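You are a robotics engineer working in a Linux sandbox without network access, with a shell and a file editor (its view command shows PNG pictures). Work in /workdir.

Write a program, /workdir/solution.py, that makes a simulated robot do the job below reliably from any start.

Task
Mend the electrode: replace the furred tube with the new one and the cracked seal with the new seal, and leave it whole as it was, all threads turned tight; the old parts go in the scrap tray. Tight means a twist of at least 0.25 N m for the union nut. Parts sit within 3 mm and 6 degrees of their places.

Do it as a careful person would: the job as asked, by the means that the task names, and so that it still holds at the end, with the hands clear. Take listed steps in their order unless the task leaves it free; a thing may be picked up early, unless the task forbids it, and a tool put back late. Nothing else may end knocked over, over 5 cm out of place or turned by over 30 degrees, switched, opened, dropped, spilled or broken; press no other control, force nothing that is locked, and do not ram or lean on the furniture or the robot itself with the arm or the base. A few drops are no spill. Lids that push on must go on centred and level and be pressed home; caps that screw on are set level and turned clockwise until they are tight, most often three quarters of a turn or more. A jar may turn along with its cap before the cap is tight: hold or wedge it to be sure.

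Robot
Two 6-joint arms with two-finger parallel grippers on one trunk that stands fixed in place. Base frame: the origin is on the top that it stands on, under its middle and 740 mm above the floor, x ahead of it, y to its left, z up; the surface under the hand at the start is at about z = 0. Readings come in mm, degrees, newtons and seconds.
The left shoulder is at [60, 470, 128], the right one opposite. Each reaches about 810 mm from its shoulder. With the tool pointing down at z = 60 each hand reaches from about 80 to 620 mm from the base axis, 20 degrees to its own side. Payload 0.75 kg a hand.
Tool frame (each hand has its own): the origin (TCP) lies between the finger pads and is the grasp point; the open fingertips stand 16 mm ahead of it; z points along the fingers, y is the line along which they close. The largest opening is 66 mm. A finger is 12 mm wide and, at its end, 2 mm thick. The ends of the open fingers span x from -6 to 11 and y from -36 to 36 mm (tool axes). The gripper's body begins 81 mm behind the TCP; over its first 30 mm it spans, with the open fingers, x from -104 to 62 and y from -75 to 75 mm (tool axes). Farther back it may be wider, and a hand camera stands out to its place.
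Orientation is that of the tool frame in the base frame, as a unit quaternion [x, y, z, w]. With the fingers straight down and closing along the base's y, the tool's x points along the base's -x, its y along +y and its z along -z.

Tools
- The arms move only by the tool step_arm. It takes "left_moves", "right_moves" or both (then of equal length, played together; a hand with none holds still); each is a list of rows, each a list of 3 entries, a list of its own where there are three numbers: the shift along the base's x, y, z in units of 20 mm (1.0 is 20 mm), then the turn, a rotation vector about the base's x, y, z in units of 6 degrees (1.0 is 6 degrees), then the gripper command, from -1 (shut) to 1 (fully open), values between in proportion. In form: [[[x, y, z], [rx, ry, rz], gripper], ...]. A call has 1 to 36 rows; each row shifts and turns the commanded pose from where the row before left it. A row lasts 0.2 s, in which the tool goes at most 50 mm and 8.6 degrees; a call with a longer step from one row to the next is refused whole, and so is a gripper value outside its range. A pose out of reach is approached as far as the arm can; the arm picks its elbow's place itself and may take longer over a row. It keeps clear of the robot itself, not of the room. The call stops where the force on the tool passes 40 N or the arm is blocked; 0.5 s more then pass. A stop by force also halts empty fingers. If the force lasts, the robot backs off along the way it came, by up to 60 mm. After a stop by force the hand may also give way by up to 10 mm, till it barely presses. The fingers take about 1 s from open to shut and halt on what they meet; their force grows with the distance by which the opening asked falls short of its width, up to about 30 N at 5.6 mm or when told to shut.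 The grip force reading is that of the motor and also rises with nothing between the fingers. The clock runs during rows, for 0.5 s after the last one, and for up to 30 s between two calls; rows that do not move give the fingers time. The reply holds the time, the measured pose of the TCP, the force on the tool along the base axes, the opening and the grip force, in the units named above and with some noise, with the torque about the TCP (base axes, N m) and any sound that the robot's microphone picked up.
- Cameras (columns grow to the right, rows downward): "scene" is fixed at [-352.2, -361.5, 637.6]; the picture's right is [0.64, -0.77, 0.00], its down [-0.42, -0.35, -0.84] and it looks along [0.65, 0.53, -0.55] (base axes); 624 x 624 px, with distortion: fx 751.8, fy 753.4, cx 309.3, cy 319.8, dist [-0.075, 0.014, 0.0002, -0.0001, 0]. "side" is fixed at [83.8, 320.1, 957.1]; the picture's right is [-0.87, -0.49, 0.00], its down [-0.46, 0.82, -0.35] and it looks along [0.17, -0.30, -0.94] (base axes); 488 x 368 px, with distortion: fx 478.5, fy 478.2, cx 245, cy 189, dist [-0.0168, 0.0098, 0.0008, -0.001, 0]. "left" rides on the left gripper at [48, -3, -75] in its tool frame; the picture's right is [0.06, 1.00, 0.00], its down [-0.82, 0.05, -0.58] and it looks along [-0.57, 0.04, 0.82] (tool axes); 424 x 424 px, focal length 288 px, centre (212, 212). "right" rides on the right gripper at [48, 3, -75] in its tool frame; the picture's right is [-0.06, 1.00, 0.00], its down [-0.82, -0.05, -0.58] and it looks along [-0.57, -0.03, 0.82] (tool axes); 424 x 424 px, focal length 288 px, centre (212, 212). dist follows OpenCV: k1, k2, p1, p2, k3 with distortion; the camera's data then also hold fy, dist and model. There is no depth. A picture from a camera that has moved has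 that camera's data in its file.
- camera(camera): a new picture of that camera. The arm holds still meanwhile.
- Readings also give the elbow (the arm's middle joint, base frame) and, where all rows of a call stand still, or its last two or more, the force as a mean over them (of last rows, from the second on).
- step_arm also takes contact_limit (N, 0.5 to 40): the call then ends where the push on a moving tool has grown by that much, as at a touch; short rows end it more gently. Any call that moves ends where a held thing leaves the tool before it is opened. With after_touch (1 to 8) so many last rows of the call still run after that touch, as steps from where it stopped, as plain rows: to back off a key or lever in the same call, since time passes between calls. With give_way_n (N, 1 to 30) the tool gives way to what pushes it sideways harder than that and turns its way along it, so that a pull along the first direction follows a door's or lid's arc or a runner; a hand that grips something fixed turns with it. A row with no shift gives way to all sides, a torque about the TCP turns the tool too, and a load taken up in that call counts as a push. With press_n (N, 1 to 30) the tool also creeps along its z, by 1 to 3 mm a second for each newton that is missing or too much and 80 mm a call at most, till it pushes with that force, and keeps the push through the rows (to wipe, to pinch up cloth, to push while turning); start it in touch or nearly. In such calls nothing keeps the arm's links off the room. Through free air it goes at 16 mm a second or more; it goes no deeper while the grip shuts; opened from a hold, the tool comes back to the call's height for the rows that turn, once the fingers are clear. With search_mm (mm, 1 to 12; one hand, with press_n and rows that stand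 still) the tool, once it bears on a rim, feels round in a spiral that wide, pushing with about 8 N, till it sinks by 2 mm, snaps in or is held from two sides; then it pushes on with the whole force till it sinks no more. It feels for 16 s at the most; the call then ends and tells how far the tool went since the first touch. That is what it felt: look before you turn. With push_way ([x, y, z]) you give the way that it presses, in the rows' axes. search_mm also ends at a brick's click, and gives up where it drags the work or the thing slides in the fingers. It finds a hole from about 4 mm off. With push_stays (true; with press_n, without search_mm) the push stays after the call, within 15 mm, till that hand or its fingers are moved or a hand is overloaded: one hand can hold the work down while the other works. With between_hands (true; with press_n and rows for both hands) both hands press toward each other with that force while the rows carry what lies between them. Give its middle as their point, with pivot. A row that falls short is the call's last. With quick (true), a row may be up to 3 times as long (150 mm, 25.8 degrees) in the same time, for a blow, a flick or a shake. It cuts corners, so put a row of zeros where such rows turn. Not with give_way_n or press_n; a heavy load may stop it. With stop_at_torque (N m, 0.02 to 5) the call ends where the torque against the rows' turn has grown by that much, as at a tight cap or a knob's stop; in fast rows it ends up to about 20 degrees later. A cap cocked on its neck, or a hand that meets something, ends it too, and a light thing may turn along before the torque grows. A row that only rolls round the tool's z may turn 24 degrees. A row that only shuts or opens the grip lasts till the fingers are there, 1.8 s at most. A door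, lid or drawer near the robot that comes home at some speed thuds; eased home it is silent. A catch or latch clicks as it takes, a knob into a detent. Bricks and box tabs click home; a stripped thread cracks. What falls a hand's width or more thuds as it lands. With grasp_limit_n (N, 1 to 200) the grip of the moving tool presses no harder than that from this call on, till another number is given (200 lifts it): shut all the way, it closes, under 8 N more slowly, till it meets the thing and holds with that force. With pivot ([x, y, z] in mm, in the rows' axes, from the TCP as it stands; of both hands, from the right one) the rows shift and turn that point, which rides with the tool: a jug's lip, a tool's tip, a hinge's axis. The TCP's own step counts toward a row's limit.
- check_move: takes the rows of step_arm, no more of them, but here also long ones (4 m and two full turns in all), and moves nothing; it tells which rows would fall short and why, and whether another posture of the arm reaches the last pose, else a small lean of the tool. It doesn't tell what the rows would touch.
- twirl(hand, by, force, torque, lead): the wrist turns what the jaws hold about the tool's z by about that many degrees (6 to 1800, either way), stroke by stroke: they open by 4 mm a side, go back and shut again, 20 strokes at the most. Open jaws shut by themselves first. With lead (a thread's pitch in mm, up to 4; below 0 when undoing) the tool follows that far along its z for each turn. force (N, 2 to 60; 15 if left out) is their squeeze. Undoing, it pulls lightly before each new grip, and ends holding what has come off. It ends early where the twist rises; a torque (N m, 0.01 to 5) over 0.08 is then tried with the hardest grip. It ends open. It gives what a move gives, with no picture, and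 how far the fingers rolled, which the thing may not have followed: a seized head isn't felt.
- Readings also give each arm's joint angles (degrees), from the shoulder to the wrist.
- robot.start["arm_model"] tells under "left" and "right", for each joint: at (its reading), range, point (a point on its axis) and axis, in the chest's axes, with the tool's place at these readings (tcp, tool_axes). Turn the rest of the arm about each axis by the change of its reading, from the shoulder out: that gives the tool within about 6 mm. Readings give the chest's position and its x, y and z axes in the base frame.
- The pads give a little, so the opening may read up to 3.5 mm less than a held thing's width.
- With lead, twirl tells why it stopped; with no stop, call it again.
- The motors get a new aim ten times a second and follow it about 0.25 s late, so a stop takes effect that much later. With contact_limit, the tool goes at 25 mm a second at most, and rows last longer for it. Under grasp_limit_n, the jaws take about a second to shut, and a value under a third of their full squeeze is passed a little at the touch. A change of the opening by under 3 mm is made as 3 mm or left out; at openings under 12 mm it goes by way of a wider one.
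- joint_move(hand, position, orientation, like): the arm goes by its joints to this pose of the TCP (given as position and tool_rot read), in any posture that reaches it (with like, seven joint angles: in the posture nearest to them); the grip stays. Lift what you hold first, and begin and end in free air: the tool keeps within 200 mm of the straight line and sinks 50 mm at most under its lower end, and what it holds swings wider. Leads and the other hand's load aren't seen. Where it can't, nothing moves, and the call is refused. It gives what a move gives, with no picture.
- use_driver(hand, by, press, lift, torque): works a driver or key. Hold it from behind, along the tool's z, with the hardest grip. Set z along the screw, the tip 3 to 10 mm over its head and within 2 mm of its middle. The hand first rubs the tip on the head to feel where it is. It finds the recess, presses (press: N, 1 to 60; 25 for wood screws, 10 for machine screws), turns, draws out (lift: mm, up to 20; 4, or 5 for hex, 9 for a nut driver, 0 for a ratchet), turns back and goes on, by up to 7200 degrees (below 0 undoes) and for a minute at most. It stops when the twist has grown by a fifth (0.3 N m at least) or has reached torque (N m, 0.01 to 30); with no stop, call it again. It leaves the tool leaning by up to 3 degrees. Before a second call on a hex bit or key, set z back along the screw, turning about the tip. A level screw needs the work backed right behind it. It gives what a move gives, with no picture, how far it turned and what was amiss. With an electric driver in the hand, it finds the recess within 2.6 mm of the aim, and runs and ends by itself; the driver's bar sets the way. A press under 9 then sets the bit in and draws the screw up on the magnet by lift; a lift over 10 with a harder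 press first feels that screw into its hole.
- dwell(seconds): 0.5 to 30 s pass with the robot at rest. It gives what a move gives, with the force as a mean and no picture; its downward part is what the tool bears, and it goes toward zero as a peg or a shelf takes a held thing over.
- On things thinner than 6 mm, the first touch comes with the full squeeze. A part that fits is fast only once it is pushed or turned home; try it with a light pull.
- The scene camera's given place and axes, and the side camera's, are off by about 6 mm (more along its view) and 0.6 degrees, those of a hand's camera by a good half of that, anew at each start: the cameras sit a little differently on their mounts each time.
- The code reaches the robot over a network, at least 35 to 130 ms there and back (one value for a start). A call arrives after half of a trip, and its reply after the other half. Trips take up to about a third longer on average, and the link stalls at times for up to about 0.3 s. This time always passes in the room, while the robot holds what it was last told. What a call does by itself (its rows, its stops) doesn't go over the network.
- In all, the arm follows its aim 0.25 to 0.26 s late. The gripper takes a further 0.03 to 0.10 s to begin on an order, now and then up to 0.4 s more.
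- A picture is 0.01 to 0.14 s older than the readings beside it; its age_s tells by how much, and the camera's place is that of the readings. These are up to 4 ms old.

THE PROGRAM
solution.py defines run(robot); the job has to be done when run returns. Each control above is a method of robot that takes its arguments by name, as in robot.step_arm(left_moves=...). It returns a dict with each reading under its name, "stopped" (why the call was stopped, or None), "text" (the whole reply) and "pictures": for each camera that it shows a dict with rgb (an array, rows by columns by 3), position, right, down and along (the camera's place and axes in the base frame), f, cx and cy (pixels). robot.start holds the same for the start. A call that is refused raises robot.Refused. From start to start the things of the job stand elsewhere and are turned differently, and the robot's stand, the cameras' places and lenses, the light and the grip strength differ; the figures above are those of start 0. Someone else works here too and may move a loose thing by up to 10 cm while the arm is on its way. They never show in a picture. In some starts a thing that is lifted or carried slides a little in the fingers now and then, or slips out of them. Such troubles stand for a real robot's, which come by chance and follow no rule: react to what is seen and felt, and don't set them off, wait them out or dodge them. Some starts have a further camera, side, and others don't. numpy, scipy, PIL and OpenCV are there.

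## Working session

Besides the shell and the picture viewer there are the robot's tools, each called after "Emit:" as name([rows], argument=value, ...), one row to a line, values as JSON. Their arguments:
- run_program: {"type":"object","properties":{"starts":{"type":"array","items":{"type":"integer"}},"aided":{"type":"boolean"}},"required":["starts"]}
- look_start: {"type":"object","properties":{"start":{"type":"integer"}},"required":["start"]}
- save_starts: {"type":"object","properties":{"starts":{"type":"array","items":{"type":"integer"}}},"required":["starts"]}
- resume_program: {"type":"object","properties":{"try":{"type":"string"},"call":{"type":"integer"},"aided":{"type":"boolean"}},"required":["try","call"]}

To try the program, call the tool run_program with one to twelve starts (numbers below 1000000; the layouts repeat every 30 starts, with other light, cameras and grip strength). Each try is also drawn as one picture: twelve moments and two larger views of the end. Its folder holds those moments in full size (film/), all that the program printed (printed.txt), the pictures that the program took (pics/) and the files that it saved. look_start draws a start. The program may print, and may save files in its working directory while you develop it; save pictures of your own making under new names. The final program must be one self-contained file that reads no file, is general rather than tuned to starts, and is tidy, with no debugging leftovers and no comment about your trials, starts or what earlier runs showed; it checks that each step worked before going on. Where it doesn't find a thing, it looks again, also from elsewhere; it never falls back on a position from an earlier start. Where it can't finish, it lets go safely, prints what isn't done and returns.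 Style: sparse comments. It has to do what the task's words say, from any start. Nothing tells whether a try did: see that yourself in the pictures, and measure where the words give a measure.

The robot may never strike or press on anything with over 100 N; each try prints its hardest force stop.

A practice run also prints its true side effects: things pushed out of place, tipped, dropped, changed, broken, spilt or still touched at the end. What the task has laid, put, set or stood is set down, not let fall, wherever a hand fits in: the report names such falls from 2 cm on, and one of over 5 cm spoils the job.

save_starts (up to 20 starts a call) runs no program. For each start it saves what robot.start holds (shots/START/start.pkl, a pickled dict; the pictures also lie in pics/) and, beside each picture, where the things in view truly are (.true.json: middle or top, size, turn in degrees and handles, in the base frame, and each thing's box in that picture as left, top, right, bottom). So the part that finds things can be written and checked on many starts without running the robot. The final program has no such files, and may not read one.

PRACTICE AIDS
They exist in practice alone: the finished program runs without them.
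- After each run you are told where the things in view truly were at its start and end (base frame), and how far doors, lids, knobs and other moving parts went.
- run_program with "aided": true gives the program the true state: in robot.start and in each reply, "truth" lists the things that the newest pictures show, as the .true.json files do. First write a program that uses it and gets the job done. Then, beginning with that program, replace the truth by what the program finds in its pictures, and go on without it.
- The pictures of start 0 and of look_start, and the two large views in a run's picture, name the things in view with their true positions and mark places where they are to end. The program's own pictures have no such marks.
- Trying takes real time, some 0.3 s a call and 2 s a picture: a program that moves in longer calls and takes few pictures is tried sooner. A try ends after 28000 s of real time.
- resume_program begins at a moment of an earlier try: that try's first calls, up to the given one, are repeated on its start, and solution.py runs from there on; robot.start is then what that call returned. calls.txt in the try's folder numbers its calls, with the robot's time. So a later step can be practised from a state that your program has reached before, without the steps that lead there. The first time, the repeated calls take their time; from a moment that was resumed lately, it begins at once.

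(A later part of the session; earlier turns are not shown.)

```bash
cd /workdir; cat dev/common.py dev/e9.py dev/dbg.py dev/lib.py dev/ba2.py dev/tr.py mont.py
```

```text
_c2=Link.call
def _seen(self,name,**kw):
    r=_c2(self,name,**kw); self.seen=r; return r
Link.call=_seen
def st(h,tag):
    r=h.link.last
    note(tag,h.width(),h.read('grasp_force'),h.pose()[:3,3],np.array(h.read('ft_force')),np.array(h.read('torque')),extra(r),truth(r,'nut','shank','tube','seal'))
def cam(link,c):
    r=link.call('camera',camera=c); note(c,truth(r,'nut','shank','tube','seal','tray'))
def true_survey(job):
    t={x['name']:x for x in job.link.last['truth'] if 'centre' in x}
    H=np.array(t['electrode holder']['centre'])*[1,1,0]
    job.holder=Site(pose(H),HOLDER); job.stand=Site(pose(H+[-20,-162,0]),STAND); job.rest=Site(pose(H+[90,232,0]),REST)
    job.holder.put('nut',NUT,66); job.holder.put('shank',SHANK,66)
    job.tray=pose(np.array(t['scrap tray']['centre'])*[1,1,0],(0,0,t['scrap tray']['yaw']+90))
    job.main=job.hands[0]
def first_half(job):
    link=job.link
    job.park(job.hands[1]); job.undo_nut(); job.park_head()
    hand,holder=job.main,job.holder
    holder.put('tube',OLD_TUBE,40); holder.put('seal',OLD_SEAL,82)
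    g=Grasp(hand,OLD_TUBE,74,(2.5,0,0),0)
    hand.glide(g.tool(holder.at(140)))
    job.arrive(hand,holder,g.tool(holder.at(85)))
    hand.glide(g.tool(holder.at(40)),speed=10); g.settle(holder.at(40),across=1.2); hand.relax()
    hand.set_grip(0)
    hand.glide(g.tool(holder.at(130)),speed=10)
    C=apply(job.tray,(0,0,4)); h=hand.outward(C); d=np.array([np.cos(np.radians(h)),np.sin(np.radians(h)),0])
    end=C+40*d+UP*3
    def tool(theta,beta,lift=0):
        s,c=np.sin(np.radians(theta)),np.cos(np.radians(theta))
        return tool_pose(end+74*(UP*c-d*s)+UP*lift,h,beta)
    hand.glide(tool(35,35,130),tool(35,35,10))
    hand.glide(*[tool(th,35,-4) for th in (40,50,60,70,75)],speed=5)
    hand.relax(); hand.set_grip(30); hand.glide(tool(75,35,130))
    del holder.loose['tube']
    hand.set_grip(OPEN)
    g=Grasp(hand,OLD_SEAL,3.5,(3.4,0,13),16)
    hand.glide(g.tool(holder.at(150)))
    job.arrive(hand,holder,g.tool(holder.at(120)))
    hand.glide(g.tool(holder.at(82)),speed=8); job.sight(hand,holder); g.settle(holder.at(82),height=0.8); hand.relax()
    hand.set_grip(0,8); st(hand,'grip')
    hand.glide(g.tool(holder.at(120)),speed=6); del holder.loose['seal']
    P=C+np.cross(UP,d)*28
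    hand.glide(g.tool(P+UP*116),g.tool(P+UP*20)); hand.glide(g.tool(P-UP*3),speed=6); st(hand,'down'); hand.relax(); hand.set_grip(45); st(hand,'open')
    hand.glide(g.tool(P+UP*150)); hand.set_grip(OPEN)
@wrapped
def run(robot):
    job=Job(robot); true_survey(job); link=job.link
    first_half(job)
    hand,holder,stand,rest=job.main,job.holder,job.stand,job.rest
    note('SECOND HALF')
    stand.put('tube',NEW_TUBE,5.8); stand.put('seal',NEW_SEAL,14,-50)
    g=Grasp(hand,NEW_TUBE,70,(2.5,0,0),0)
    job.arrive(hand,stand,g.tool(stand.at(70)))
    hand.glide(g.tool(stand.at(5.8)),speed=10); job.sight(hand,stand); g.settle(stand.at(5.8)); hand.relax()
    hand.set_grip(0); st(hand,'grip')
    g.G=inv(hand.pose())@pose(stand.at(5.8),(0,0,hand.outward(stand.at(0))))
    del stand.loose['tube']
    hand.glide(g.tool(stand.at(40)),speed=6); job.sight(hand,stand,g)
    hand.glide(g.tool(stand.at(105)))
    job.arrive(hand,holder,g.tool(holder.at(105)),g)
    g.settle(holder.at(92),across=1.5); job.sight(hand,holder,g)
    hand.glide(g.tool(holder.at(70)),speed=5); job.sight(hand,holder,g); g.settle(holder.at(69)); job.sight(hand,holder,g)
    for z in (62,55,48,41,36):
        hand.glide(g.tool(holder.at(z)),speed=4); st(hand,'in %d'%z); note(g.foot())
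    job.sight(hand,holder,g)
    hand.relax(); hand.set_grip(OPEN); st(hand,'open'); holder.put('tube',NEW_TUBE,40); job.sight(hand,holder)
    hand.glide(raised(hand.pose(),60))
    g=Grasp(hand,NEW_SEAL,3.5,(3.4,0,13),5)
    hand.glide(g.tool(stand.at(150,-50)))
    job.arrive(hand,stand,g.tool(stand.at(70,-50)))
    hand.glide(g.tool(stand.at(22,-50)),speed=10); job.sight(hand,stand); hand.glide(g.tool(stand.at(14,-50)),speed=5); g.settle(stand.at(14,-50),height=0.8); hand.relax()
    hand.set_grip(0,8); st(hand,'grip')
    g.G=inv(hand.pose())@pose(stand.at(14,-50),(0,0,hand.outward(stand.at(0,-50))))
    del stand.loose['seal']
    hand.glide(g.tool(stand.at(60,-50)),speed=10); job.sight(hand,stand,g)
    hand.glide(g.tool(stand.at(145,-50)))
    job.arrive(hand,holder,g.tool(holder.at(140)),g)
    g.settle(holder.at(135),across=2)
    hand.glide(g.tool(holder.at(90)),speed=6); job.sight(hand,holder,g); g.settle(holder.at(88),across=0.5); job.sight(hand,holder,g)
    hand.glide(g.tool(holder.at(78)),speed=3); st(hand,'down'); job.sight(hand,holder,g)
    hand.relax(); hand.set_grip(OPEN); st(hand,'open'); holder.put('seal',NEW_SEAL,82); job.sight(hand,holder)
    hand.glide(raised(hand.pose(),80)); job.sight(hand,holder)
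    head=Grasp(hand,HEAD,98,(2,0,0),0)
    hand.glide(head.tool(rest.at(90)))
    job.arrive(hand,rest,head.tool(rest.at(45)))
    hand.glide(head.tool(rest.at(5.8)),speed=8); job.sight(hand,rest); head.settle(rest.at(5.8)); hand.relax(); hand.set_grip(0)
    head.G=inv(hand.pose())@pose(rest.at(5.8),(0,0,hand.outward(rest.at(0))))
    del rest.loose['head']
    hand.glide(head.tool(rest.at(40)),speed=6); job.sight(hand,rest,head)
    hand.glide(head.tool(rest.at(145)))
    job.arrive(hand,holder,head.tool(holder.at(142)),head)
    head.settle(holder.at(131)); job.sight(hand,holder,head); head.settle(holder.at(131))
    for z in (120,105,92):
        hand.glide(head.tool(holder.at(z)),speed=4); job.sight(hand,holder,head); st(hand,'head %d'%z)
    head.settle(holder.at(90))
    for z in (80,72,63):
        hand.glide(head.tool(holder.at(z)),speed=4); st(hand,'head %d'%z); note(head.foot())
    hand.relax(); hand.set_grip(OPEN); st(hand,'open')
    holder.loose={}; holder.put('nut',NUT,73); holder.put('shank',SHANK,66)
    def at(z): return tool_pose(holder.at(z), hand.outward(holder.at(z)))
    hand.glide(at(215)); hand.jump(at(215)); hand.glide(at(135),speed=12); job.sight(hand,holder)
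    hand.glide(at(110),speed=8); hand.settle(at(110)); hand.relax()
    for k in range(3):
        hand.roll(160); hand.set_grip(0); hand.roll(-160,stop_at_torque=0.4); st(hand,'stroke'); hand.set_grip(OPEN)
    for k in range(2):
        hand.roll(160); hand.set_grip(0)
        for a in range(150,-160,-10):
            s=hand.roll(a,rate=6); r=link.last; note(a,hand.twist(),hand.read('torque')[2],extra(r),[(t['centre'][2],t['yaw']) for t in r['truth'] if t['name']=='union nut'])
            if hand.read('torque')[2]>0.6: break
        hand.set_grip(OPEN)
        if a>-150: break
    hand.roll(0); hand.glide(at(240)); cam(link,'scene')
import pickle as _pk, os as _os, traceback as _tb
LOG=[]; NOTES=[]
_call=Link.call
def _logged(self,name,**kw):
    r=_call(self,name,**kw)
    d=dict(r); LOG.append((name,kw,d))
    if r.get('stopped'): note('STOP',name,r['stopped'])
    return r
Link.call=_logged
def note(*a):
    NOTES.append('%d '%len(LOG)+' '.join(str(np.round(x,2).tolist()) if isinstance(x,(np.ndarray,float,np.floating)) else str(x) for x in a))
def extra(r): return [l for l in r['text'].split('\n') if not l.startswith(('left_','right_','chest','clock','left joints','right joints'))]
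def truth(r,*names):
    return ['%s %s t%s'%(t['name'].split()[-1] if 'new' not in t['name'] else t['name'],t['centre'],t.get('tilt')) for t in r.get('truth',[]) if 'centre' in t and any(n in t['name'] for n in names)]
def draw(view, solids, others=(), scale=2, crop=(0,0,424,300)):
    P,n,ch=view.edges(solids,others)
    im=cv2.resize((255*(view.rgb/255.)**0.75).astype(np.uint8),None,fx=scale,fy=scale,interpolation=cv2.INTER_CUBIC)
    if len(P):
        uv=view.pixels(P); sh,w=view.match(uv,n,ch,2)
        for p,s_,w_ in zip((uv+0.5)*scale-0.5,sh,w):
            cv2.circle(im,(int(p[0]*16),int(p[1]*16)),14,(255,255,0) if w_>0.3 and abs(s_)<1 else (255,0,255),-1,cv2.LINE_AA,4)
    if crop: im=im[crop[1]*scale:crop[3]*scale,crop[0]*scale:crop[2]*scale]
    return np.ascontiguousarray(im[...,::-1])
_fs=View.fit_solids
DRAW=True
def _fit_solids(self,T,solids,others,*a,**k):
    r=_fs(self,T,solids,others,*a,**k)
    if DRAW:
        _fit_solids.n+=1
        im=draw(self,placed(solids,r[0]),others,crop=(0,0,424,300) if self.rgb.shape[0]==424 else None)
        cv2.putText(im,'%d %.2f %d'%(len(LOG),r[1],r[2]),(5,30),0,0.9,(0,255,255),2)
        cv2.imwrite('fit_%04d_%03d.jpg'%(len(LOG),_fit_solids.n),im)
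    return r
_fit_solids.n=0
View.fit_solids=_fit_solids
def wrapped(f):
    def run(robot):
        try: f(robot)
        except Exception: note(_tb.format_exc()); print(_tb.format_exc()[-600:])
        finally:
            _pk.dump([('start',{},robot.start)]+LOG,open('log.pkl','wb')); open('notes.txt','w').write('\n'.join(NOTES)+'\n')
    return run
import glob,pickle,sys,os
for _f in sorted(glob.glob('/workdir/src/*.py')): exec(compile(open(_f).read(),_f,'exec'))
exec(open('/workdir/dev/dbg.py').read())
View.fit_solids=_fs
def tile(ims, cols, out='/workdir/v/m.png'):
    h = max(i.shape[0] for i in ims); w = max(i.shape[1] for i in ims)
    cols = min(cols, len(ims))
    W = np.zeros((h * ((len(ims) + cols - 1) // cols), w * cols, 3), np.uint8)
    for k, i in enumerate(ims): W[k // cols * h:k // cols * h + i.shape[0], k % cols * w:k % cols * w + i.shape[1]] = i
    cv2.imwrite(out, W)
def load(run): return pickle.load(open(glob.glob('/workdir/runs/%s*/log.pkl'%run)[0],'rb'))
def fmask(v):
    m=np.zeros((424,424),np.uint8)
    cv2.fillPoly(m,[np.array([(0,190),(135,130),(140,190),(65,424),(0,424)]),np.array([(424,175),(285,130),(280,195),(360,424),(424,424)])],1)
    v.blind=m>0
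from lib import *
def allpts(S,T,step):
    return np.vstack([s.outline(step)[0] for s in placed(S,T) if s.edges])
def bundle(views,Ts,models,P,free,reaches=(5,4,3,3,2,2),step=2.0,psig=3.0,tsig=None):
    P=dict(P); n=len(free); Ts=list(Ts)
    for r in reaches:
        H=np.eye(n+6*len(views))*(1e-3 if tsig is None else tsig**-2); H[:n,:n]=np.eye(n)/psig**2; g=np.zeros(len(H)); E=[]
        for i,(v,T,m) in enumerate(zip(views,Ts,models)):
            S=m(P); X,nn,ch=v.edges(placed(S,T),(),step)
            if len(X)<10: continue
            uv=v.pixels(X); e,w=v.match(uv,nn,ch,r); W=w/(1+(e/(0.2*r))**2)
            G=np.c_[nn*v.K[0,0],-((uv-v.K[:2,2])*nn).sum(1)]/X[:,2:]
            A=allpts(S,T,step); Jp=np.zeros((len(X),n)); idx=np.abs(X[:,None]-A[None]).sum(2).argmin(1)
            for k,name in enumerate(free):
                Q=dict(P); Q[name]+=1e-5; B=allpts(m(Q),T,step)
                if B.shape==A.shape: Jp[:,k]=((B-A)[idx]*G).sum(1)/1e-5
            J=np.c_[Jp,G,np.radians(np.cross(X,G))]; ii=np.r_[np.arange(n),n+6*i+np.arange(6)]
            H[np.ix_(ii,ii)]+=J.T@(J*W[:,None]); g[ii]+=J.T@(W*e); E.append(np.abs(e[w>0.3]))
        x=np.linalg.solve(H,g)
        for k,name in enumerate(free): P[name]+=x[k]
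        Ts=[pose(x[n+6*i:n+6*i+3],x[n+6*i+3:n+6*i+6])@T for i,T in enumerate(Ts)]
    sd=np.sqrt(np.diag(np.linalg.inv(H)))[:n]*0.4
    print('median err',np.median(np.concatenate(E)).round(3),' '.join('%s=%.2f(%.2f)'%(k,P[k],s) for k,s in zip(free,sd)))
    return P,Ts
class Replay:
    """Rebuilds hand views from a log: views[i] for each hand camera call i."""
    def __init__(s,run,name='left'):
        s.log=load(run); me=s
        class RB: start=me.log[0][2]
        s.link=Link(RB); s.hand=Hand(s.link,name); s.name=name
        s.idx=[i for i,(n,kw,r) in enumerate(s.log) if n=='camera' and kw['camera']==name]
        s.at(s.idx[0]); s.hand.calibrate()
    def at(s,i):
        s.link.last=[r for n,kw,r in s.log[:i] if 'left_position' in r][-1]
        s.link.call=lambda *a,**k: s.log[i][2]
    def view(s,i):
        s.at(i); return s.hand.look()
    def truth(s,i,name):
        return [t for t in s.log[i][2].get('truth',[]) if name in t['name'] and 'centre' in t][0]
from lib import *
np.set_printoptions(precision=1,suppress=True,linewidth=250)
run,name,a,b=sys.argv[1],sys.argv[2],int(sys.argv[3]),int(sys.argv[4])
log=load(run)
class RB: start=log[0][2]
link=Link(RB); L=Hand(link,name); cmd=L.reading()
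for i,(n,kw,r) in enumerate(log[1:b+1],1):
    if 'left_position' in r: link.last=r
    for row in kw.get(name+'_moves',[]): cmd=moved(cmd,np.r_[np.array(row[0])*20,np.array(row[1])*6])
    if n=='joint_move' and kw['hand']==name: cmd=pose(kw['position'],Rot.from_quat(kw['orientation']).as_rotvec(degrees=True))
    if r.get('stopped') or 'out of reach' in r['text']: cmd=L.reading()
    if i>=a:
        q=L.joints(L.reading())
        if n=='camera': print(i,'camera',kw['camera'])
        else: print(i,len(kw.get(name+'_moves',[])),L.reading()[:3,3],'q',q,'e',np.array2string(L.joints(cmd)-q,precision=2),'F',np.array(L.read('ft_force')),L.width(),L.read('grasp_force'),[(t['name'][-5:],t['centre'],t['tilt']) for t in r.get('truth',[]) if 'centre' in t and any(k in t['name'] for k in sys.argv[5:])],r.get('stopped') or '',[l for l in extra(r) if 'stops so far' not in l] or '')
import sys
from PIL import Image, ImageDraw
def mont(files,out,cols=3,size=None,crop=None):
    ims=[Image.open(f).convert('RGB') for f in files]
    if crop: ims=[i.crop(crop) for i in ims]
    if size: ims=[i.resize((size,int(size*i.size[1]/i.size[0])),Image.LANCZOS) for i in ims]
    w=max(i.size[0] for i in ims);h=max(i.size[1] for i in ims)
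    cols=min(cols,len(ims))
    W=Image.new('RGB',(w*cols,h*((len(ims)+cols-1)//cols)))
    for k,i in enumerate(ims):
        ImageDraw.Draw(i).text((3,3),files[k].split('/')[-1],fill=(255,255,0))
        W.paste(i,((k%cols)*w,(k//cols)*h))
    W.save(out)
if __name__=='__main__':
    mont(sys.argv[3:],'v/m.png',int(sys.argv[1]),int(sys.argv[2]) or None)
```

```bash
cd /workdir; ls runs; ls runs/015*; cat runs/015*/notes.txt | cut -c1-260 | tail -60
```

```text
003_start0
004_start0
005_start0
005_start26
006_start0
006_start26
007_start0
008_start0
009_start0
010_start0
011_start0
012_start0
013_start0
014_start0
015_start0
calls.txt
film
film.png
fit_0005_001.jpg
fit_0007_002.jpg
fit_0032_003.jpg
fit_0042_004.jpg
fit_0042_005.jpg
fit_0044_006.jpg
fit_0044_007.jpg
fit_0047_008.jpg
fit_0047_009.jpg
fit_0049_010.jpg
fit_0049_011.jpg
fit_0051_012.jpg
fit_0051_013.jpg
fit_0057_014.jpg
fit_0071_015.jpg
fit_0073_016.jpg
fit_0088_017.jpg
fit_0090_018.jpg
fit_0095_019.jpg
fit_0095_020.jpg
fit_0098_021.jpg
fit_0098_022.jpg
fit_0101_023.jpg
fit_0101_024.jpg
fit_0103_025.jpg
fit_0103_026.jpg
fit_0107_027.jpg
fit_0107_028.jpg
fit_0113_029.jpg
fit_0113_030.jpg
fit_0116_031.jpg
fit_0120_032.jpg
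fit_0122_033.jpg
fit_0137_034.jpg
fit_0137_035.jpg
fit_0140_036.jpg
fit_0140_037.jpg
fit_0144_038.jpg
fit_0144_039.jpg
fit_0147_040.jpg
fit_0147_041.jpg
fit_0149_042.jpg
fit_0149_043.jpg
fit_0152_044.jpg
fit_0154_045.jpg
fit_0157_046.jpg
fit_0159_047.jpg
fit_0173_048.jpg
fit_0173_049.jpg
fit_0176_050.jpg
fit_0176_051.jpg
fit_0180_052.jpg
fit_0180_053.jpg
fit_0182_054.jpg
fit_0182_055.jpg
fit_0184_056.jpg
fit_0184_057.jpg
fit_0186_058.jpg
fit_0186_059.jpg
fit_0198_060.jpg
log.pkl
notes.txt
pics
printed.txt
solution.py
228 120 120.1 0.04 ['stops so far: 3, the hardest at 43 N'] [(31.0, 101.0)]
229 110 110.1 0.02 ['stops so far: 3, the hardest at 43 N'] [(31.0, 101.0)]
230 100 99.9 0.03 ['stops so far: 3, the hardest at 43 N'] [(31.0, 101.0)]
231 90 89.9 0.04 ['stops so far: 3, the hardest at 43 N'] [(31.0, 101.0)]
232 80 80.3 0.06 ['stops so far: 3, the hardest at 43 N'] [(31.0, 101.0)]
233 70 69.9 0.06 ['stops so far: 3, the hardest at 43 N'] [(31.0, 101.0)]
234 60 60.2 0.03 ['stops so far: 3, the hardest at 43 N'] [(31.0, 101.0)]
235 50 49.9 0.04 ['stops so far: 3, the hardest at 43 N'] [(31.0, 101.0)]
236 40 39.8 -0.02 ['stops so far: 3, the hardest at 43 N'] [(31.0, 101.0)]
237 30 30.0 0.03 ['stops so far: 3, the hardest at 43 N'] [(31.0, 101.0)]
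238 20 20.3 0.02 ['stops so far: 3, the hardest at 43 N'] [(31.0, 101.0)]
239 10 9.7 0.0 ['stops so far: 3, the hardest at 43 N'] [(31.0, 101.0)]
240 0 -0.1 0.01 ['stops so far: 3, the hardest at 43 N'] [(31.0, 101.0)]
241 -10 -9.6 0.04 ['stops so far: 3, the hardest at 43 N'] [(31.0, 101.0)]
242 -20 -20.3 0.04 ['stops so far: 3, the hardest at 43 N'] [(31.0, 101.0)]
243 -30 -29.7 0.01 ['stops so far: 3, the hardest at 43 N'] [(31.0, 101.0)]
244 -40 -40.1 0.0 ['stops so far: 3, the hardest at 43 N'] [(31.0, 101.0)]
245 -50 -49.7 0.07 ['stops so far: 3, the hardest at 43 N'] [(31.0, 101.0)]
246 -60 -60.3 0.04 ['stops so far: 3, the hardest at 43 N'] [(31.0, 101.0)]
247 -70 -69.9 0.08 ['stops so far: 3, the hardest at 43 N'] [(31.0, 101.0)]
248 -80 -80.2 0.02 ['stops so far: 3, the hardest at 43 N'] [(31.0, 101.0)]
249 -90 -90.0 0.06 ['stops so far: 3, the hardest at 43 N'] [(31.0, 101.0)]
250 -100 -100.0 0.03 ['stops so far: 3, the hardest at 43 N'] [(31.0, 101.0)]
251 -110 -110.2 0.01 ['stops so far: 3, the hardest at 43 N'] [(31.0, 101.0)]
252 -120 -120.0 0.01 ['stops so far: 3, the hardest at 43 N'] [(31.0, 101.0)]
253 -130 -130.0 0.0 ['stops so far: 3, the hardest at 43 N'] [(31.0, 101.0)]
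254 -140 -140.0 0.02 ['stops so far: 3, the hardest at 43 N'] [(31.0, 101.0)]
255 -150 -150.1 0.01 ['stops so far: 3, the hardest at 43 N'] [(31.0, 101.0)]
259 150 150.6 0.05 ['stops so far: 3, the hardest at 43 N'] [(31.0, 101.0)]
260 140 140.0 0.05 ['stops so far: 3, the hardest at 43 N'] [(31.0, 101.0)]
261 130 130.1 0.06 ['stops so far: 3, the hardest at 43 N'] [(31.0, 101.0)]
262 120 119.9 0.01 ['stops so far: 3, the hardest at 43 N'] [(31.0, 101.0)]
263 110 109.7 0.04 ['stops so far: 3, the hardest at 43 N'] [(31.0, 101.0)]
264 100 100.3 0.06 ['stops so far: 3, the hardest at 43 N'] [(31.0, 101.0)]
265 90 90.0 0.09 ['stops so far: 3, the hardest at 43 N'] [(31.0, 101.0)]
266 80 79.8 0.03 ['stops so far: 3, the hardest at 43 N'] [(31.0, 101.0)]
267 70 70.4 0.07 ['stops so far: 3, the hardest at 43 N'] [(31.0, 101.0)]
268 60 60.1 0.03 ['stops so far: 3, the hardest at 43 N'] [(31.0, 101.0)]
269 50 49.6 0.04 ['stops so far: 3, the hardest at 43 N'] [(31.0, 101.0)]
270 40 40.1 0.07 ['stops so far: 3, the hardest at 43 N'] [(31.0, 101.0)]
271 30 30.1 0.07 ['stops so far: 3, the hardest at 43 N'] [(31.0, 101.0)]
272 20 20.1 0.0 ['stops so far: 3, the hardest at 43 N'] [(31.0, 101.0)]
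273 10 9.9 0.04 ['stops so far: 3, the hardest at 43 N'] [(31.0, 101.0)]
274 0 -0.1 0.01 ['stops so far: 3, the hardest at 43 N'] [(31.0, 101.0)]
275 -10 -9.7 0.06 ['stops so far: 3, the hardest at 43 N'] [(31.0, 101.0)]
276 -20 -20.3 0.03 ['stops so far: 3, the hardest at 43 N'] [(31.0, 101.0)]
277 -30 -29.9 0.05 ['stops so far: 3, the hardest at 43 N'] [(31.0, 101.0)]
278 -40 -40.1 0.04 ['stops so far: 3, the hardest at 43 N'] [(31.0, 101.0)]
279 -50 -50.3 0.01 ['stops so far: 3, the hardest at 43 N'] [(31.0, 101.0)]
280 -60 -59.6 -0.02 ['stops so far: 3, the hardest at 43 N'] [(31.0, 101.0)]
281 -70 -70.2 0.06 ['stops so far: 3, the hardest at 43 N'] [(31.0, 101.0)]
282 -80 -79.9 0.04 ['stops so far: 3, the hardest at 43 N'] [(31.0, 101.0)]
283 -90 -90.0 0.06 ['stops so far: 3, the hardest at 43 N'] [(31.0, 101.0)]
284 -100 -99.8 0.06 ['stops so far: 3, the hardest at 43 N'] [(31.0, 101.0)]
285 -110 -110.3 -0.02 ['stops so far: 3, the hardest at 43 N'] [(31.0, 101.0)]
286 -120 -120.2 0.01 ['stops so far: 3, the hardest at 43 N'] [(31.0, 101.0)]
287 -130 -129.9 0.03 ['stops so far: 3, the hardest at 43 N'] [(31.0, 101.0)]
288 -140 -140.0 0.07 ['stops so far: 3, the hardest at 43 N'] [(31.0, 101.0)]
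289 -150 -150.0 0.03 ['stops so far: 3, the hardest at 43 N'] [(31.0, 101.0)]
293 scene ['new tube [210.0, 101.0, 83.0] t0', 'new seal [190.0, -112.0, 17.0] t0', 'shank [300.0, 332.0, 53.0] t0', 'nut [299.0, 332.0, 31.0] t0', 'tube [304.0, -103.0, 9.0] t90', 'seal [348.0, -90.0, 7.0] t0', 'tray [325.0, -105.0, 13.0] t0']
```

View /workdir/start0/pics/000_scene.png

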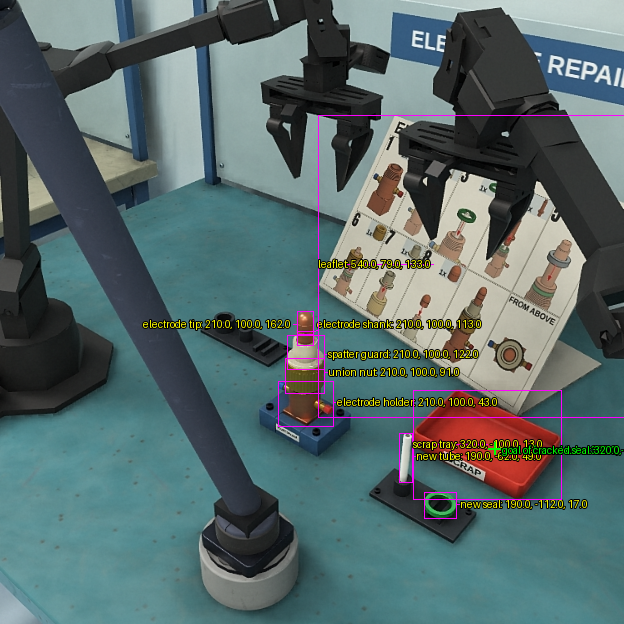

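```bash
cd /workdir; cat runs/015*/notes.txt | cut -c1-330 | head -90; cat runs/015*/printed.txt | head -30
```

```text
5 sight True [-4.1, -5.37, 1.98, -2.29, -0.66, -1.03]  ['new tube [190.0, -62.0, 49.0] t0', 'new seal [190.0, -112.0, 17.0] t0', 'shank [210.0, 100.0, 113.0] t0']
7 sight True [-4.18, -5.87, 1.41, -2.2, -0.56, -0.83]  ['new tube [190.0, -62.0, 49.0] t0', 'new seal [190.0, -112.0, 17.0] t0', 'shank [210.0, 100.0, 113.0] t0']
32 sight True [-4.53, -4.54, 1.8, -2.52, -0.82, -0.83]  ['new tube [190.0, -62.0, 49.0] t0', 'new seal [190.0, -112.0, 17.0] t0', 'shank [210.0, 100.0, 113.0] t0']
42 held 0.99 93 [1.58, 0.27, -1.11, -0.18, 0.98, 0.0]
42 sight True [0.6, -3.42, -0.05, -1.15, -0.94, -0.94] [303.98, 336.2, 56.33] ['new tube [190.0, -62.0, 49.0] t0', 'new seal [190.0, -112.0, 17.0] t0', 'shank [304.0, 335.0, 102.0] t2']
44 held 0.99 93 [-0.09, 0.0, -0.11, 0.01, -0.11, -0.0]
44 sight True [0.1, -2.73, 0.23, -1.35, -1.14, -0.85] [300.13, 331.76, 33.89] ['new tube [190.0, -62.0, 49.0] t0', 'new seal [190.0, -112.0, 17.0] t0', 'shank [300.0, 332.0, 80.0] t1']
47 held 0.99 92 [-0.05, -0.02, -0.04, 0.01, -0.05, 0.0]
47 sight True [0.12, -2.87, -0.01, -1.34, -1.26, -0.82] [300.51, 331.82, 29.88] ['new tube [190.0, -62.0, 49.0] t0', 'new seal [190.0, -112.0, 17.0] t0', 'shank [300.0, 332.0, 76.0] t1']
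49 held 0.99 93 [0.28, -0.03, 0.07, 0.02, 0.22, -0.0]
49 sight True [-0.52, -2.96, -0.03, -1.23, -1.35, -0.75] [299.97, 331.82, 13.49] ['new tube [190.0, -62.0, 49.0] t0', 'new seal [190.0, -112.0, 17.0] t0', 'shank [300.0, 332.0, 60.0] t0']
51 held 0.99 98 [4.97, 0.01, -0.48, -0.02, 3.36, -0.0]
51 sight True [-0.12, -3.0, -0.01, -1.45, -1.25, -0.91] [299.93, 331.65, 6.86] ['new tube [190.0, -62.0, 49.0] t0', 'new seal [190.0, -112.0, 17.0] t0', 'shank [302.0, 331.0, 53.0] t2']
57 sight True [-5.81, -4.9, 1.52, -2.35, -1.35, -0.97]  ['new tube [190.0, -62.0, 49.0] t0', 'new seal [190.0, -112.0, 17.0] t0', 'shank [300.0, 332.0, 53.0] t0', 'tube [210.0, 100.0, 83.0] t0', 'seal [210.0, 100.0, 85.0] t0']
71 sight True [-5.13, -5.29, 3.8, -2.09, -1.21, -0.7]  ['new tube [190.0, -62.0, 49.0] t0', 'new seal [190.0, -112.0, 17.0] t0', 'shank [300.0, 332.0, 53.0] t0', 'tube [318.0, -94.0, 9.0] t90', 'seal [210.0, 100.0, 85.0] t0']
73 sight True [-4.95, -5.5, 3.73, -2.08, -1.17, -0.8]  ['new tube [190.0, -62.0, 49.0] t0', 'new seal [190.0, -112.0, 17.0] t0', 'shank [300.0, 332.0, 53.0] t0', 'tube [318.0, -94.0, 9.0] t90', 'seal [210.0, 100.0, 85.0] t0']
79 grip 35.3 8.6 [210.65, 99.0, 99.33] [-1.3, 3.3, -0.6] [-0.05, -0.08, -0.04] [] ['new tube [190.0, -62.0, 49.0] t0', 'new seal [190.0, -112.0, 17.0] t0', 'shank [300.0, 332.0, 53.0] t0', 'nut [299.0, 332.0, 31.0] t0', 'tube [318.0, -94.0, 9.0] t90', 'seal [211.0, 100.0, 85.0] t0']
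82 down 34.6 6.5 [345.55, -90.5, 21.53] [6.8, -14.5, 14.2] [0.47, 0.29, 0.02] [] ['new tube [190.0, -62.0, 49.0] t0', 'new seal [190.0, -112.0, 17.0] t0', 'shank [300.0, 332.0, 53.0] t0', 'nut [299.0, 332.0, 31.0] t0', 'tube [319.0, -96.0, 8.0] t90', 'seal [346.0, -91.0, 7.0] t0']
84 open 45.4 0.0 [345.15, -91.4, 24.43] [-5.4, 11.4, -2.4] [-0.31, -0.18, 0.03] [] ['new tube [190.0, -62.0, 49.0] t0', 'new seal [190.0, -112.0, 17.0] t0', 'shank [300.0, 332.0, 53.0] t0', 'nut [299.0, 332.0, 31.0] t0', 'tube [304.0, -103.0, 9.0] t90', 'seal [348.0, -90.0, 7.0] t0']
86 SECOND HALF
88 sight True [-4.82, -6.36, 1.9, -2.52, -0.12, -0.79]  ['new tube [190.0, -62.0, 49.0] t0', 'new seal [190.0, -112.0, 17.0] t0', 'shank [300.0, 332.0, 53.0] t0', 'tube [304.0, -103.0, 9.0] t90', 'seal [348.0, -90.0, 7.0] t0']
90 sight True [-5.05, -6.55, 2.51, -2.4, -0.13, -0.88]  ['new tube [190.0, -62.0, 49.0] t0', 'new seal [190.0, -112.0, 17.0] t0', 'shank [300.0, 332.0, 53.0] t0']
93 grip 7.6 29.8 [191.25, -65.05, 74.11] [-3.1, 11.9, -0.9] [-0.39, -0.07, -0.02] [] ['new tube [190.0, -62.0, 49.0] t0', 'new seal [190.0, -112.0, 17.0] t0', 'shank [300.0, 332.0, 53.0] t0', 'nut [299.0, 332.0, 31.0] t0']
95 held 0.86 49 [0.88, 0.35, -2.09, 0.05, -0.55, 0.0]
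95 sight True [-4.75, -6.88, 1.75, -2.18, 0.11, -0.89] [189.85, -62.09, 37.18] ['new tube [190.0, -63.0, 79.0] t1', 'new seal [190.0, -112.0, 17.0] t0', 'shank [300.0, 332.0, 53.0] t0', 'tube [304.0, -103.0, 9.0] t90', 'seal [348.0, -90.0, 7.0] t0']
98 held 0.62 34 [0.09, 0.29, -0.29, -0.3, -0.02, -0.0]
98 sight True [-5.96, -5.65, 1.46, -2.19, -1.35, -0.84] [209.85, 98.67, 99.43] ['new tube [212.0, 97.0, 139.0] t2', 'new seal [190.0, -112.0, 17.0] t0', 'shank [300.0, 332.0, 53.0] t0', 'tube [304.0, -103.0, 9.0] t90']
101 held 0.64 36 [-0.17, -0.1, -0.11, 0.12, -0.18, 0.0]
101 sight True [-5.42, -5.48, 1.53, -2.28, -1.24, -0.71] [211.2, 100.86, 92.62] ['new tube [213.0, 100.0, 133.0] t2', 'new seal [190.0, -112.0, 17.0] t0', 'shank [300.0, 332.0, 53.0] t0', 'tube [304.0, -103.0, 9.0] t90', 'seal [348.0, -90.0, 7.0] t0']
103 held 0.76 47 [1.66, -0.04, 0.46, 0.02, 1.36, 0.0]
103 sight True [-4.51, -6.1, 1.07, -2.12, -0.82, -0.89] [209.3, 102.87, 66.21] ['new tube [211.0, 100.0, 107.0] t2', 'new seal [190.0, -112.0, 17.0] t0', 'shank [300.0, 332.0, 53.0] t0', 'tube [304.0, -103.0, 9.0] t90', 'seal [348.0, -90.0, 7.0] t0']
107 held 0.93 52 [-1.25, 0.14, -0.68, -0.12, -1.2, -0.0]
107 sight True [-4.66, -5.8, 1.49, -2.23, -0.86, -0.85] [210.53, 98.66, 69.07] ['new tube [211.0, 98.0, 109.0] t0', 'new seal [190.0, -112.0, 17.0] t0', 'shank [300.0, 332.0, 53.0] t0', 'tube [304.0, -103.0, 9.0] t90']
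108 in 62 7.6 29.8 [211.94, 94.9, 126.49] [-3.6, 6.5, 0.1] [-0.03, -0.04, -0.01] [] ['new tube [211.0, 98.0, 101.0] t1', 'new seal [190.0, -112.0, 17.0] t0', 'shank [300.0, 332.0, 53.0] t0', 'nut [299.0, 332.0, 31.0] t0', 'tube [304.0, -103.0, 9.0] t90']
108 [209.94, 99.59, 60.96]
109 in 55 7.6 30.1 [212.14, 95.0, 121.79] [0.9, -1.2, 5.3] [0.32, 0.19, 0.03] [] ['new tube [211.0, 98.0, 96.0] t2', 'new seal [190.0, -112.0, 17.0] t0', 'shank [300.0, 332.0, 53.0] t0', 'nut [299.0, 332.0, 31.0] t0', 'tube [304.0, -103.0, 9.0] t90']
109 [210.14, 99.69, 56.26]
110 in 48 7.6 30.2 [212.24, 95.1, 111.99] [1.0, -1.9, 6.0] [0.37, 0.17, 0.0] [] ['new tube [211.0, 99.0, 86.0] t2', 'new seal [190.0, -112.0, 17.0] t0', 'shank [300.0, 332.0, 53.0] t0', 'nut [299.0, 332.0, 31.0] t0', 'tube [304.0, -103.0, 9.0] t90']
110 [210.12, 99.86, 46.46]
111 in 41 7.6 30.1 [212.24, 95.4, 108.19] [-0.1, -3.4, 11.9] [0.46, 0.23, 0.02] [] ['new tube [211.0, 99.0, 82.0] t2', 'new seal [190.0, -112.0, 17.0] t0', 'shank [300.0, 332.0, 53.0] t0', 'nut [299.0, 332.0, 31.0] t0', 'tube [304.0, -103.0, 9.0] t90']
111 [210.23, 100.09, 42.66]
112 in 36 7.6 29.8 [212.84, 94.0, 107.69] [1.4, -4.3, 19.7] [0.49, 0.18, -0.02] [] ['new tube [212.0, 98.0, 82.0] t4', 'new seal [190.0, -112.0, 17.0] t0', 'shank [300.0, 332.0, 53.0] t0', 'nut [299.0, 332.0, 31.0] t0', 'tube [304.0, -103.0, 9.0] t90']
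112 [211.18, 97.81, 42.09]
113 held 0.46 34 [4.86, 0.01, -1.05, -0.07, 3.96, -0.0]
113 sight True [-4.49, -6.37, 1.34, -1.98, -0.73, -1.03] [211.21, 97.53, 41.97] ['new tube [212.0, 98.0, 82.0] t4', 'new seal [190.0, -112.0, 17.0] t0', 'shank [300.0, 332.0, 53.0] t0', 'tube [304.0, -103.0, 9.0] t90']
115 open 65.9 0.2 [212.71, 93.03, 107.64] [0.1, -0.4, 1.0] [0.06, -0.05, 0.04] [] ['new tube [210.0, 100.0, 83.0] t0', 'new seal [190.0, -112.0, 17.0] t0', 'shank [300.0, 332.0, 53.0] t0', 'nut [299.0, 332.0, 31.0] t0', 'tube [304.0, -103.0, 9.0] t90']
116 sight True [-4.33, -5.83, 1.41, -2.36, -0.79, -0.88]  ['new tube [210.0, 100.0, 83.0] t0', 'new seal [190.0, -112.0, 17.0] t0', 'shank [300.0, 332.0, 53.0] t0', 'tube [304.0, -103.0, 9.0] t90', 'seal [348.0, -90.0, 7.0] t0']
120 sight True [-4.76, -6.89, 3.69, -2.48, 0.0, -0.79]  ['new tube [210.0, 100.0, 83.0] t0', 'new seal [190.0, -112.0, 17.0] t0', 'shank [300.0, 332.0, 53.0] t0', 'tube [304.0, -103.0, 9.0] t90']
122 sight True [-5.25, -6.89, 3.74, -2.31, -0.26, -0.8]  ['new tube [210.0, 100.0, 83.0] t0', 'new seal [190.0, -112.0, 17.0] t0', 'shank [300.0, 332.0, 53.0] t0']
135 grip 0.0 14.9 [191.25, -117.39, 37.84] [1.0, 0.2, 3.2] [0.26, 0.07, -0.01] [] ['new tube [210.0, 100.0, 83.0] t0', 'new seal [190.0, -112.0, 17.0] t0', 'shank [300.0, 332.0, 53.0] t0', 'nut [299.0, 332.0, 31.0] t0']
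137 held 0.09 8 [-0.09, 0.65, 0.72, -0.5, -1.63, 0.0]
137 sight True [-5.66, -6.5, 3.29, -2.76, -0.43, -0.91] [189.31, -111.56, 54.11] ['new tube [210.0, 100.0, 83.0] t0', 'new seal [190.0, -112.0, 17.0] t0', 'shank [300.0, 332.0, 53.0] t0', 'tube [304.0, -103.0, 9.0] t90']
140 held 0.05 5 [0.94, -0.44, -0.02, 0.22, 0.95, -0.0]
140 sight True [-5.2, -5.16, 2.29, -2.27, -1.21, -0.92] [210.33, 99.23, 141.4] ['new tube [210.0, 100.0, 83.0] t0', 'new seal [190.0, -112.0, 17.0] t0', 'shank [300.0, 332.0, 53.0] t0', 'tube [304.0, -103.0, 9.0] t90']
143 STOP step_arm stopped in row 8 (left hand): the force on the tool passed its limit at 41 N (the readings are from after the stop); the commanded pose is now the measured one
144 held 0.02 2 [-0.04, 0.07, 0.13, -0.05, -0.35, -0.0]
144 sight True [-4.73, -5.42, 2.91, -2.25, -1.05, -0.78] [213.05, 90.55, 118.17] ['new tube [211.0, 97.0, 83.0] t5', 'new seal [190.0, -112.0, 17.0] t0', 'shank [300.0, 332.0, 53.0] t0', 'tube [304.0, -103.0, 9.0] t90']
146 STOP step_arm stopped in row 1 (left hand): the force on the tool passed its limit at 40 N (the readings are from after the stop); the commanded pose is now the measured one
147 held 0.03 3 [0.66, 0.38, 0.22, -0.18, -0.18, 0.0]
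147 sight True [-5.15, -4.93, 3.25, -2.44, -1.33, -0.68] [213.22, 90.7, 118.31] ['new tube [212.0, 97.0, 83.0] t5', 'new seal [190.0, -112.0, 17.0] t0', 'shank [300.0, 332.0, 53.0] t0', 'tube [304.0, -103.0, 9.0] t90']
148 STOP step_arm stopped in row 13 (left hand): the force on the tool passed its limit at 43 N (the readings are from after the stop); the commanded pose is now the measured one
148 down 0.0 14.5 [214.15, 86.47, 142.45] [-1.5, 4.6, 2.4] [-0.26, -0.09, -0.03] ['stops so far: 3, the hardest at 43 N', 'stopped in row 13 (left hand): the force on the tool passed its limit at 43 N (the readings are from after the stop); the commanded pose is now the measured one'] ['new tube [211.0, 97.0, 82.0] t5', 'new sea
149 held 0.03 3 [0.57, -0.22, 0.06, 0.08, 0.17, -0.0]
149 sight True [-5.71, -4.57, 3.46, -2.53, -1.6, -0.77] [212.51, 89.54, 118.36] ['new tube [211.0, 97.0, 83.0] t5', 'new seal [190.0, -112.0, 17.0] t0', 'shank [300.0, 332.0, 53.0] t0', 'tube [304.0, -103.0, 9.0] t90']
151 open 65.9 0.0 [214.29, 86.73, 143.06] [1.8, -1.8, -1.2] [0.29, 0.2, 0.03] ['stops so far: 3, the hardest at 43 N'] ['new tube [210.0, 100.0, 83.0] t0', 'new seal [190.0, -112.0, 17.0] t0', 'shank [300.0, 332.0, 53.0] t0', 'nut [299.0, 332.0, 31.0] t0', 'tube [304.0, -103.0, 9.0] t90']
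152 sight True [-4.4, -5.25, 3.06, -2.42, -1.02, -0.97]  ['new tube [210.0, 100.0, 83.0] t0', 'new seal [190.0, -112.0, 17.0] t0', 'shank [300.0, 332.0, 53.0] t0', 'tube [304.0, -103.0, 9.0] t90', 'seal [348.0, -90.0, 7.0] t0']
154 sight True [-4.79, -4.08, 3.69, -2.34, -0.99, -0.85]  ['new tube [210.0, 100.0, 83.0] t0', 'new seal [190.0, -112.0, 17.0] t0', 'shank [300.0, 332.0, 53.0] t0', 'tube [304.0, -103.0, 9.0] t90', 'seal [348.0, -90.0, 7.0] t0']
157 sight True [-1.3, -2.43, -0.43, -1.48, -1.6, -0.94]  ['new tube [210.0, 100.0, 83.0] t0', 'new seal [190.0, -112.0, 17.0] t0', 'shank [300.0, 332.0, 53.0] t0']
159 sight True [-1.31, -2.45, -0.31, -1.51, -1.78, -0.92]  ['new tube [210.0, 100.0, 83.0] t0', 'new seal [190.0, -112.0, 17.0] t0', 'shank [300.0, 332.0, 53.0] t0']
173 held 0.17 16 [1.98, -0.76, -0.08, 0.27, 1.52, 0.0]
173 sight True [-0.07, -2.79, 0.42, -1.25, -1.34, -0.81] [301.38, 331.25, 44.83] ['new tube [210.0, 100.0, 83.0] t0', 'new seal [190.0, -112.0, 17.0] t0', 'shank [300.0, 332.0, 53.0] t0']
176 held 0.16 15 [1.61, -0.9, 0.14, 0.11, 0.85, -0.0]
176 sight True [-5.9, -5.54, 1.27, -2.06, -1.14, -1.0] [209.44, 97.85, 137.38] ['new tube [210.0, 100.0, 83.0] t0', 'new seal [190.0, -112.0, 17.0] t0', 'shank [300.0, 332.0, 53.0] t0', 'tube [304.0, -103.0, 9.0] t90', 'seal [348.0, -90.0, 7.0] t0']
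180 held 0.17 15 [-2.33, -0.11, 0.43, -0.34, -1.37, -0.0]
180 sight True [-6.46, -5.95, 0.84, -2.02, -1.35, -0.97] [210.28, 99.8, 130.36] ['new tube [210.0, 100.0, 83.0] t0', 'new seal [190.0, -112.0, 17.0] t0', 'shank [300.0, 332.0, 53.0] t0', 'tube [304.0, -103.0, 9.0] t90', 'seal [348.0, -90.0, 7.0] t0']
182 held 0.18 17 [1.54, 2.75, 0.22, -1.94, 0.82, 0.0]
182 sight True [-6.2, -5.36, 1.28, -2.15, -1.41, -0.78] [211.95, 99.73, 117.79] ['new tube [210.0, 100.0, 83.0] t0', 'new seal [190.0, -112.0, 17.0] t0', 'shank [300.0, 332.0, 53.0] t0', 'tube [304.0, -103.0, 9.0] t90', 'seal [348.0, -90.0, 7.0] t0']
182 head 120 18.7 29.7 [212.0, 98.24, 217.18] [6.9, -14.8, 4.0] [0.33, 0.25, -0.01] ['stops so far: 3, the hardest at 43 N'] ['new tube [210.0, 100.0, 83.0] t0', 'new seal [190.0, -112.0, 17.0] t0', 'shank [300.0, 332.0, 53.0] t0', 'nut [299.0, 332.0, 31.0] t0', 'tube [304.0, -103.0, 9.0] t90', 'seal [348.0, -90.0, 7.0] t0']
184 held 0.25 23 [0.34, 2.17, -0.53, -1.66, -0.25, -0.0]
184 sight True [-6.04, -4.88, 1.79, -2.27, -1.29, -0.84] [211.78, 98.8, 102.2] ['new tube [210.0, 100.0, 83.0] t0', 'new seal [190.0, -112.0, 17.0] t0', 'shank [300.0, 332.0, 53.0] t0', 'tube [304.0, -103.0, 9.0] t90', 'seal [348.0, -90.0, 7.0] t0']
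184 head 105 18.7 29.9 [211.66, 98.02, 201.59] [5.4, -12.2, 3.3] [0.3, 0.23, -0.03] ['stops so far: 3, the hardest at 43 N'] ['new tube [210.0, 100.0, 83.0] t0', 'new seal [190.0, -112.0, 17.0] t0', 'shank [300.0, 332.0, 53.0] t0', 'nut [299.0, 332.0, 31.0] t0', 'tube [304.0, -103.0, 9.0] t90', 'seal [348.0, -90.0, 7.0] t0']
186 held 0.27 25 [-1.1, 1.33, 0.14, -1.14, -0.76, 0.0]
186 sight True [-5.96, -5.19, 1.74, -2.28, -1.28, -0.76] [211.9, 98.3, 93.14] ['new tube [210.0, 100.0, 83.0] t0', 'new seal [190.0, -112.0, 17.0] t0', 'shank [300.0, 332.0, 53.0] t0', 'tube [304.0, -103.0, 9.0] t90', 'seal [348.0, -90.0, 7.0] t0']
186 head 92 18.7 30.1 [211.74, 97.81, 192.54] [1.5, -2.2, 5.4] [0.32, 0.23, 0.01] ['stops so far: 3, the hardest at 43 N'] ['new tube [210.0, 100.0, 83.0] t0', 'new seal [190.0, -112.0, 17.0] t0', 'shank [300.0, 332.0, 53.0] t0', 'nut [299.0, 332.0, 31.0] t0', 'tube [304.0, -103.0, 9.0] t90', 'seal [348.0, -90.0, 7.0] t0']
190 head 80 18.7 30.6 [210.04, 100.91, 177.74] [1.9, -1.5, 5.2] [0.32, 0.22, 0.03] ['stops so far: 3, the hardest at 43 N'] ['new tube [210.0, 100.0, 83.0] t0', 'new seal [190.0, -112.0, 17.0] t0', 'shank [300.0, 332.0, 53.0] t0', 'nut [299.0, 332.0, 31.0] t0', 'tube [304.0, -103.0, 9.0] t90', 'seal [348.0, -90.0, 7.0] t0']
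190 [209.61, 102.29, 78.35]
191 head 72 18.7 29.6 [210.54, 100.51, 169.64] [1.7, -0.8, 4.9] [0.3, 0.22, -0.02] ['stops so far: 3, the hardest at 43 N'] ['new tube [210.0, 100.0, 83.0] t0', 'new seal [190.0, -112.0, 17.0] t0', 'shank [300.0, 332.0, 53.0] t0', 'nut [299.0, 332.0, 31.0] t0', 'tube [304.0, -103.0, 9.0] t90', 'seal [348.0, -90.0, 7.0] t0']
191 [209.89, 102.28, 70.26]
192 head 63 18.7 30.1 [210.54, 100.71, 162.54] [1.3, 0.3, 5.7] [0.34, 0.22, 0.0] ['stops so far: 3, the hardest at 43 N'] ['new tube [210.0, 100.0, 83.0] t0', 'new seal [190.0, -112.0, 17.0] t0', 'shank [300.0, 332.0, 53.0] t0', 'nut [299.0, 332.0, 31.0] t0', 'tube [304.0, -103.0, 9.0] t90', 'seal [348.0, -90.0, 7.0] t0']
192 [209.89, 102.48, 63.16]
```

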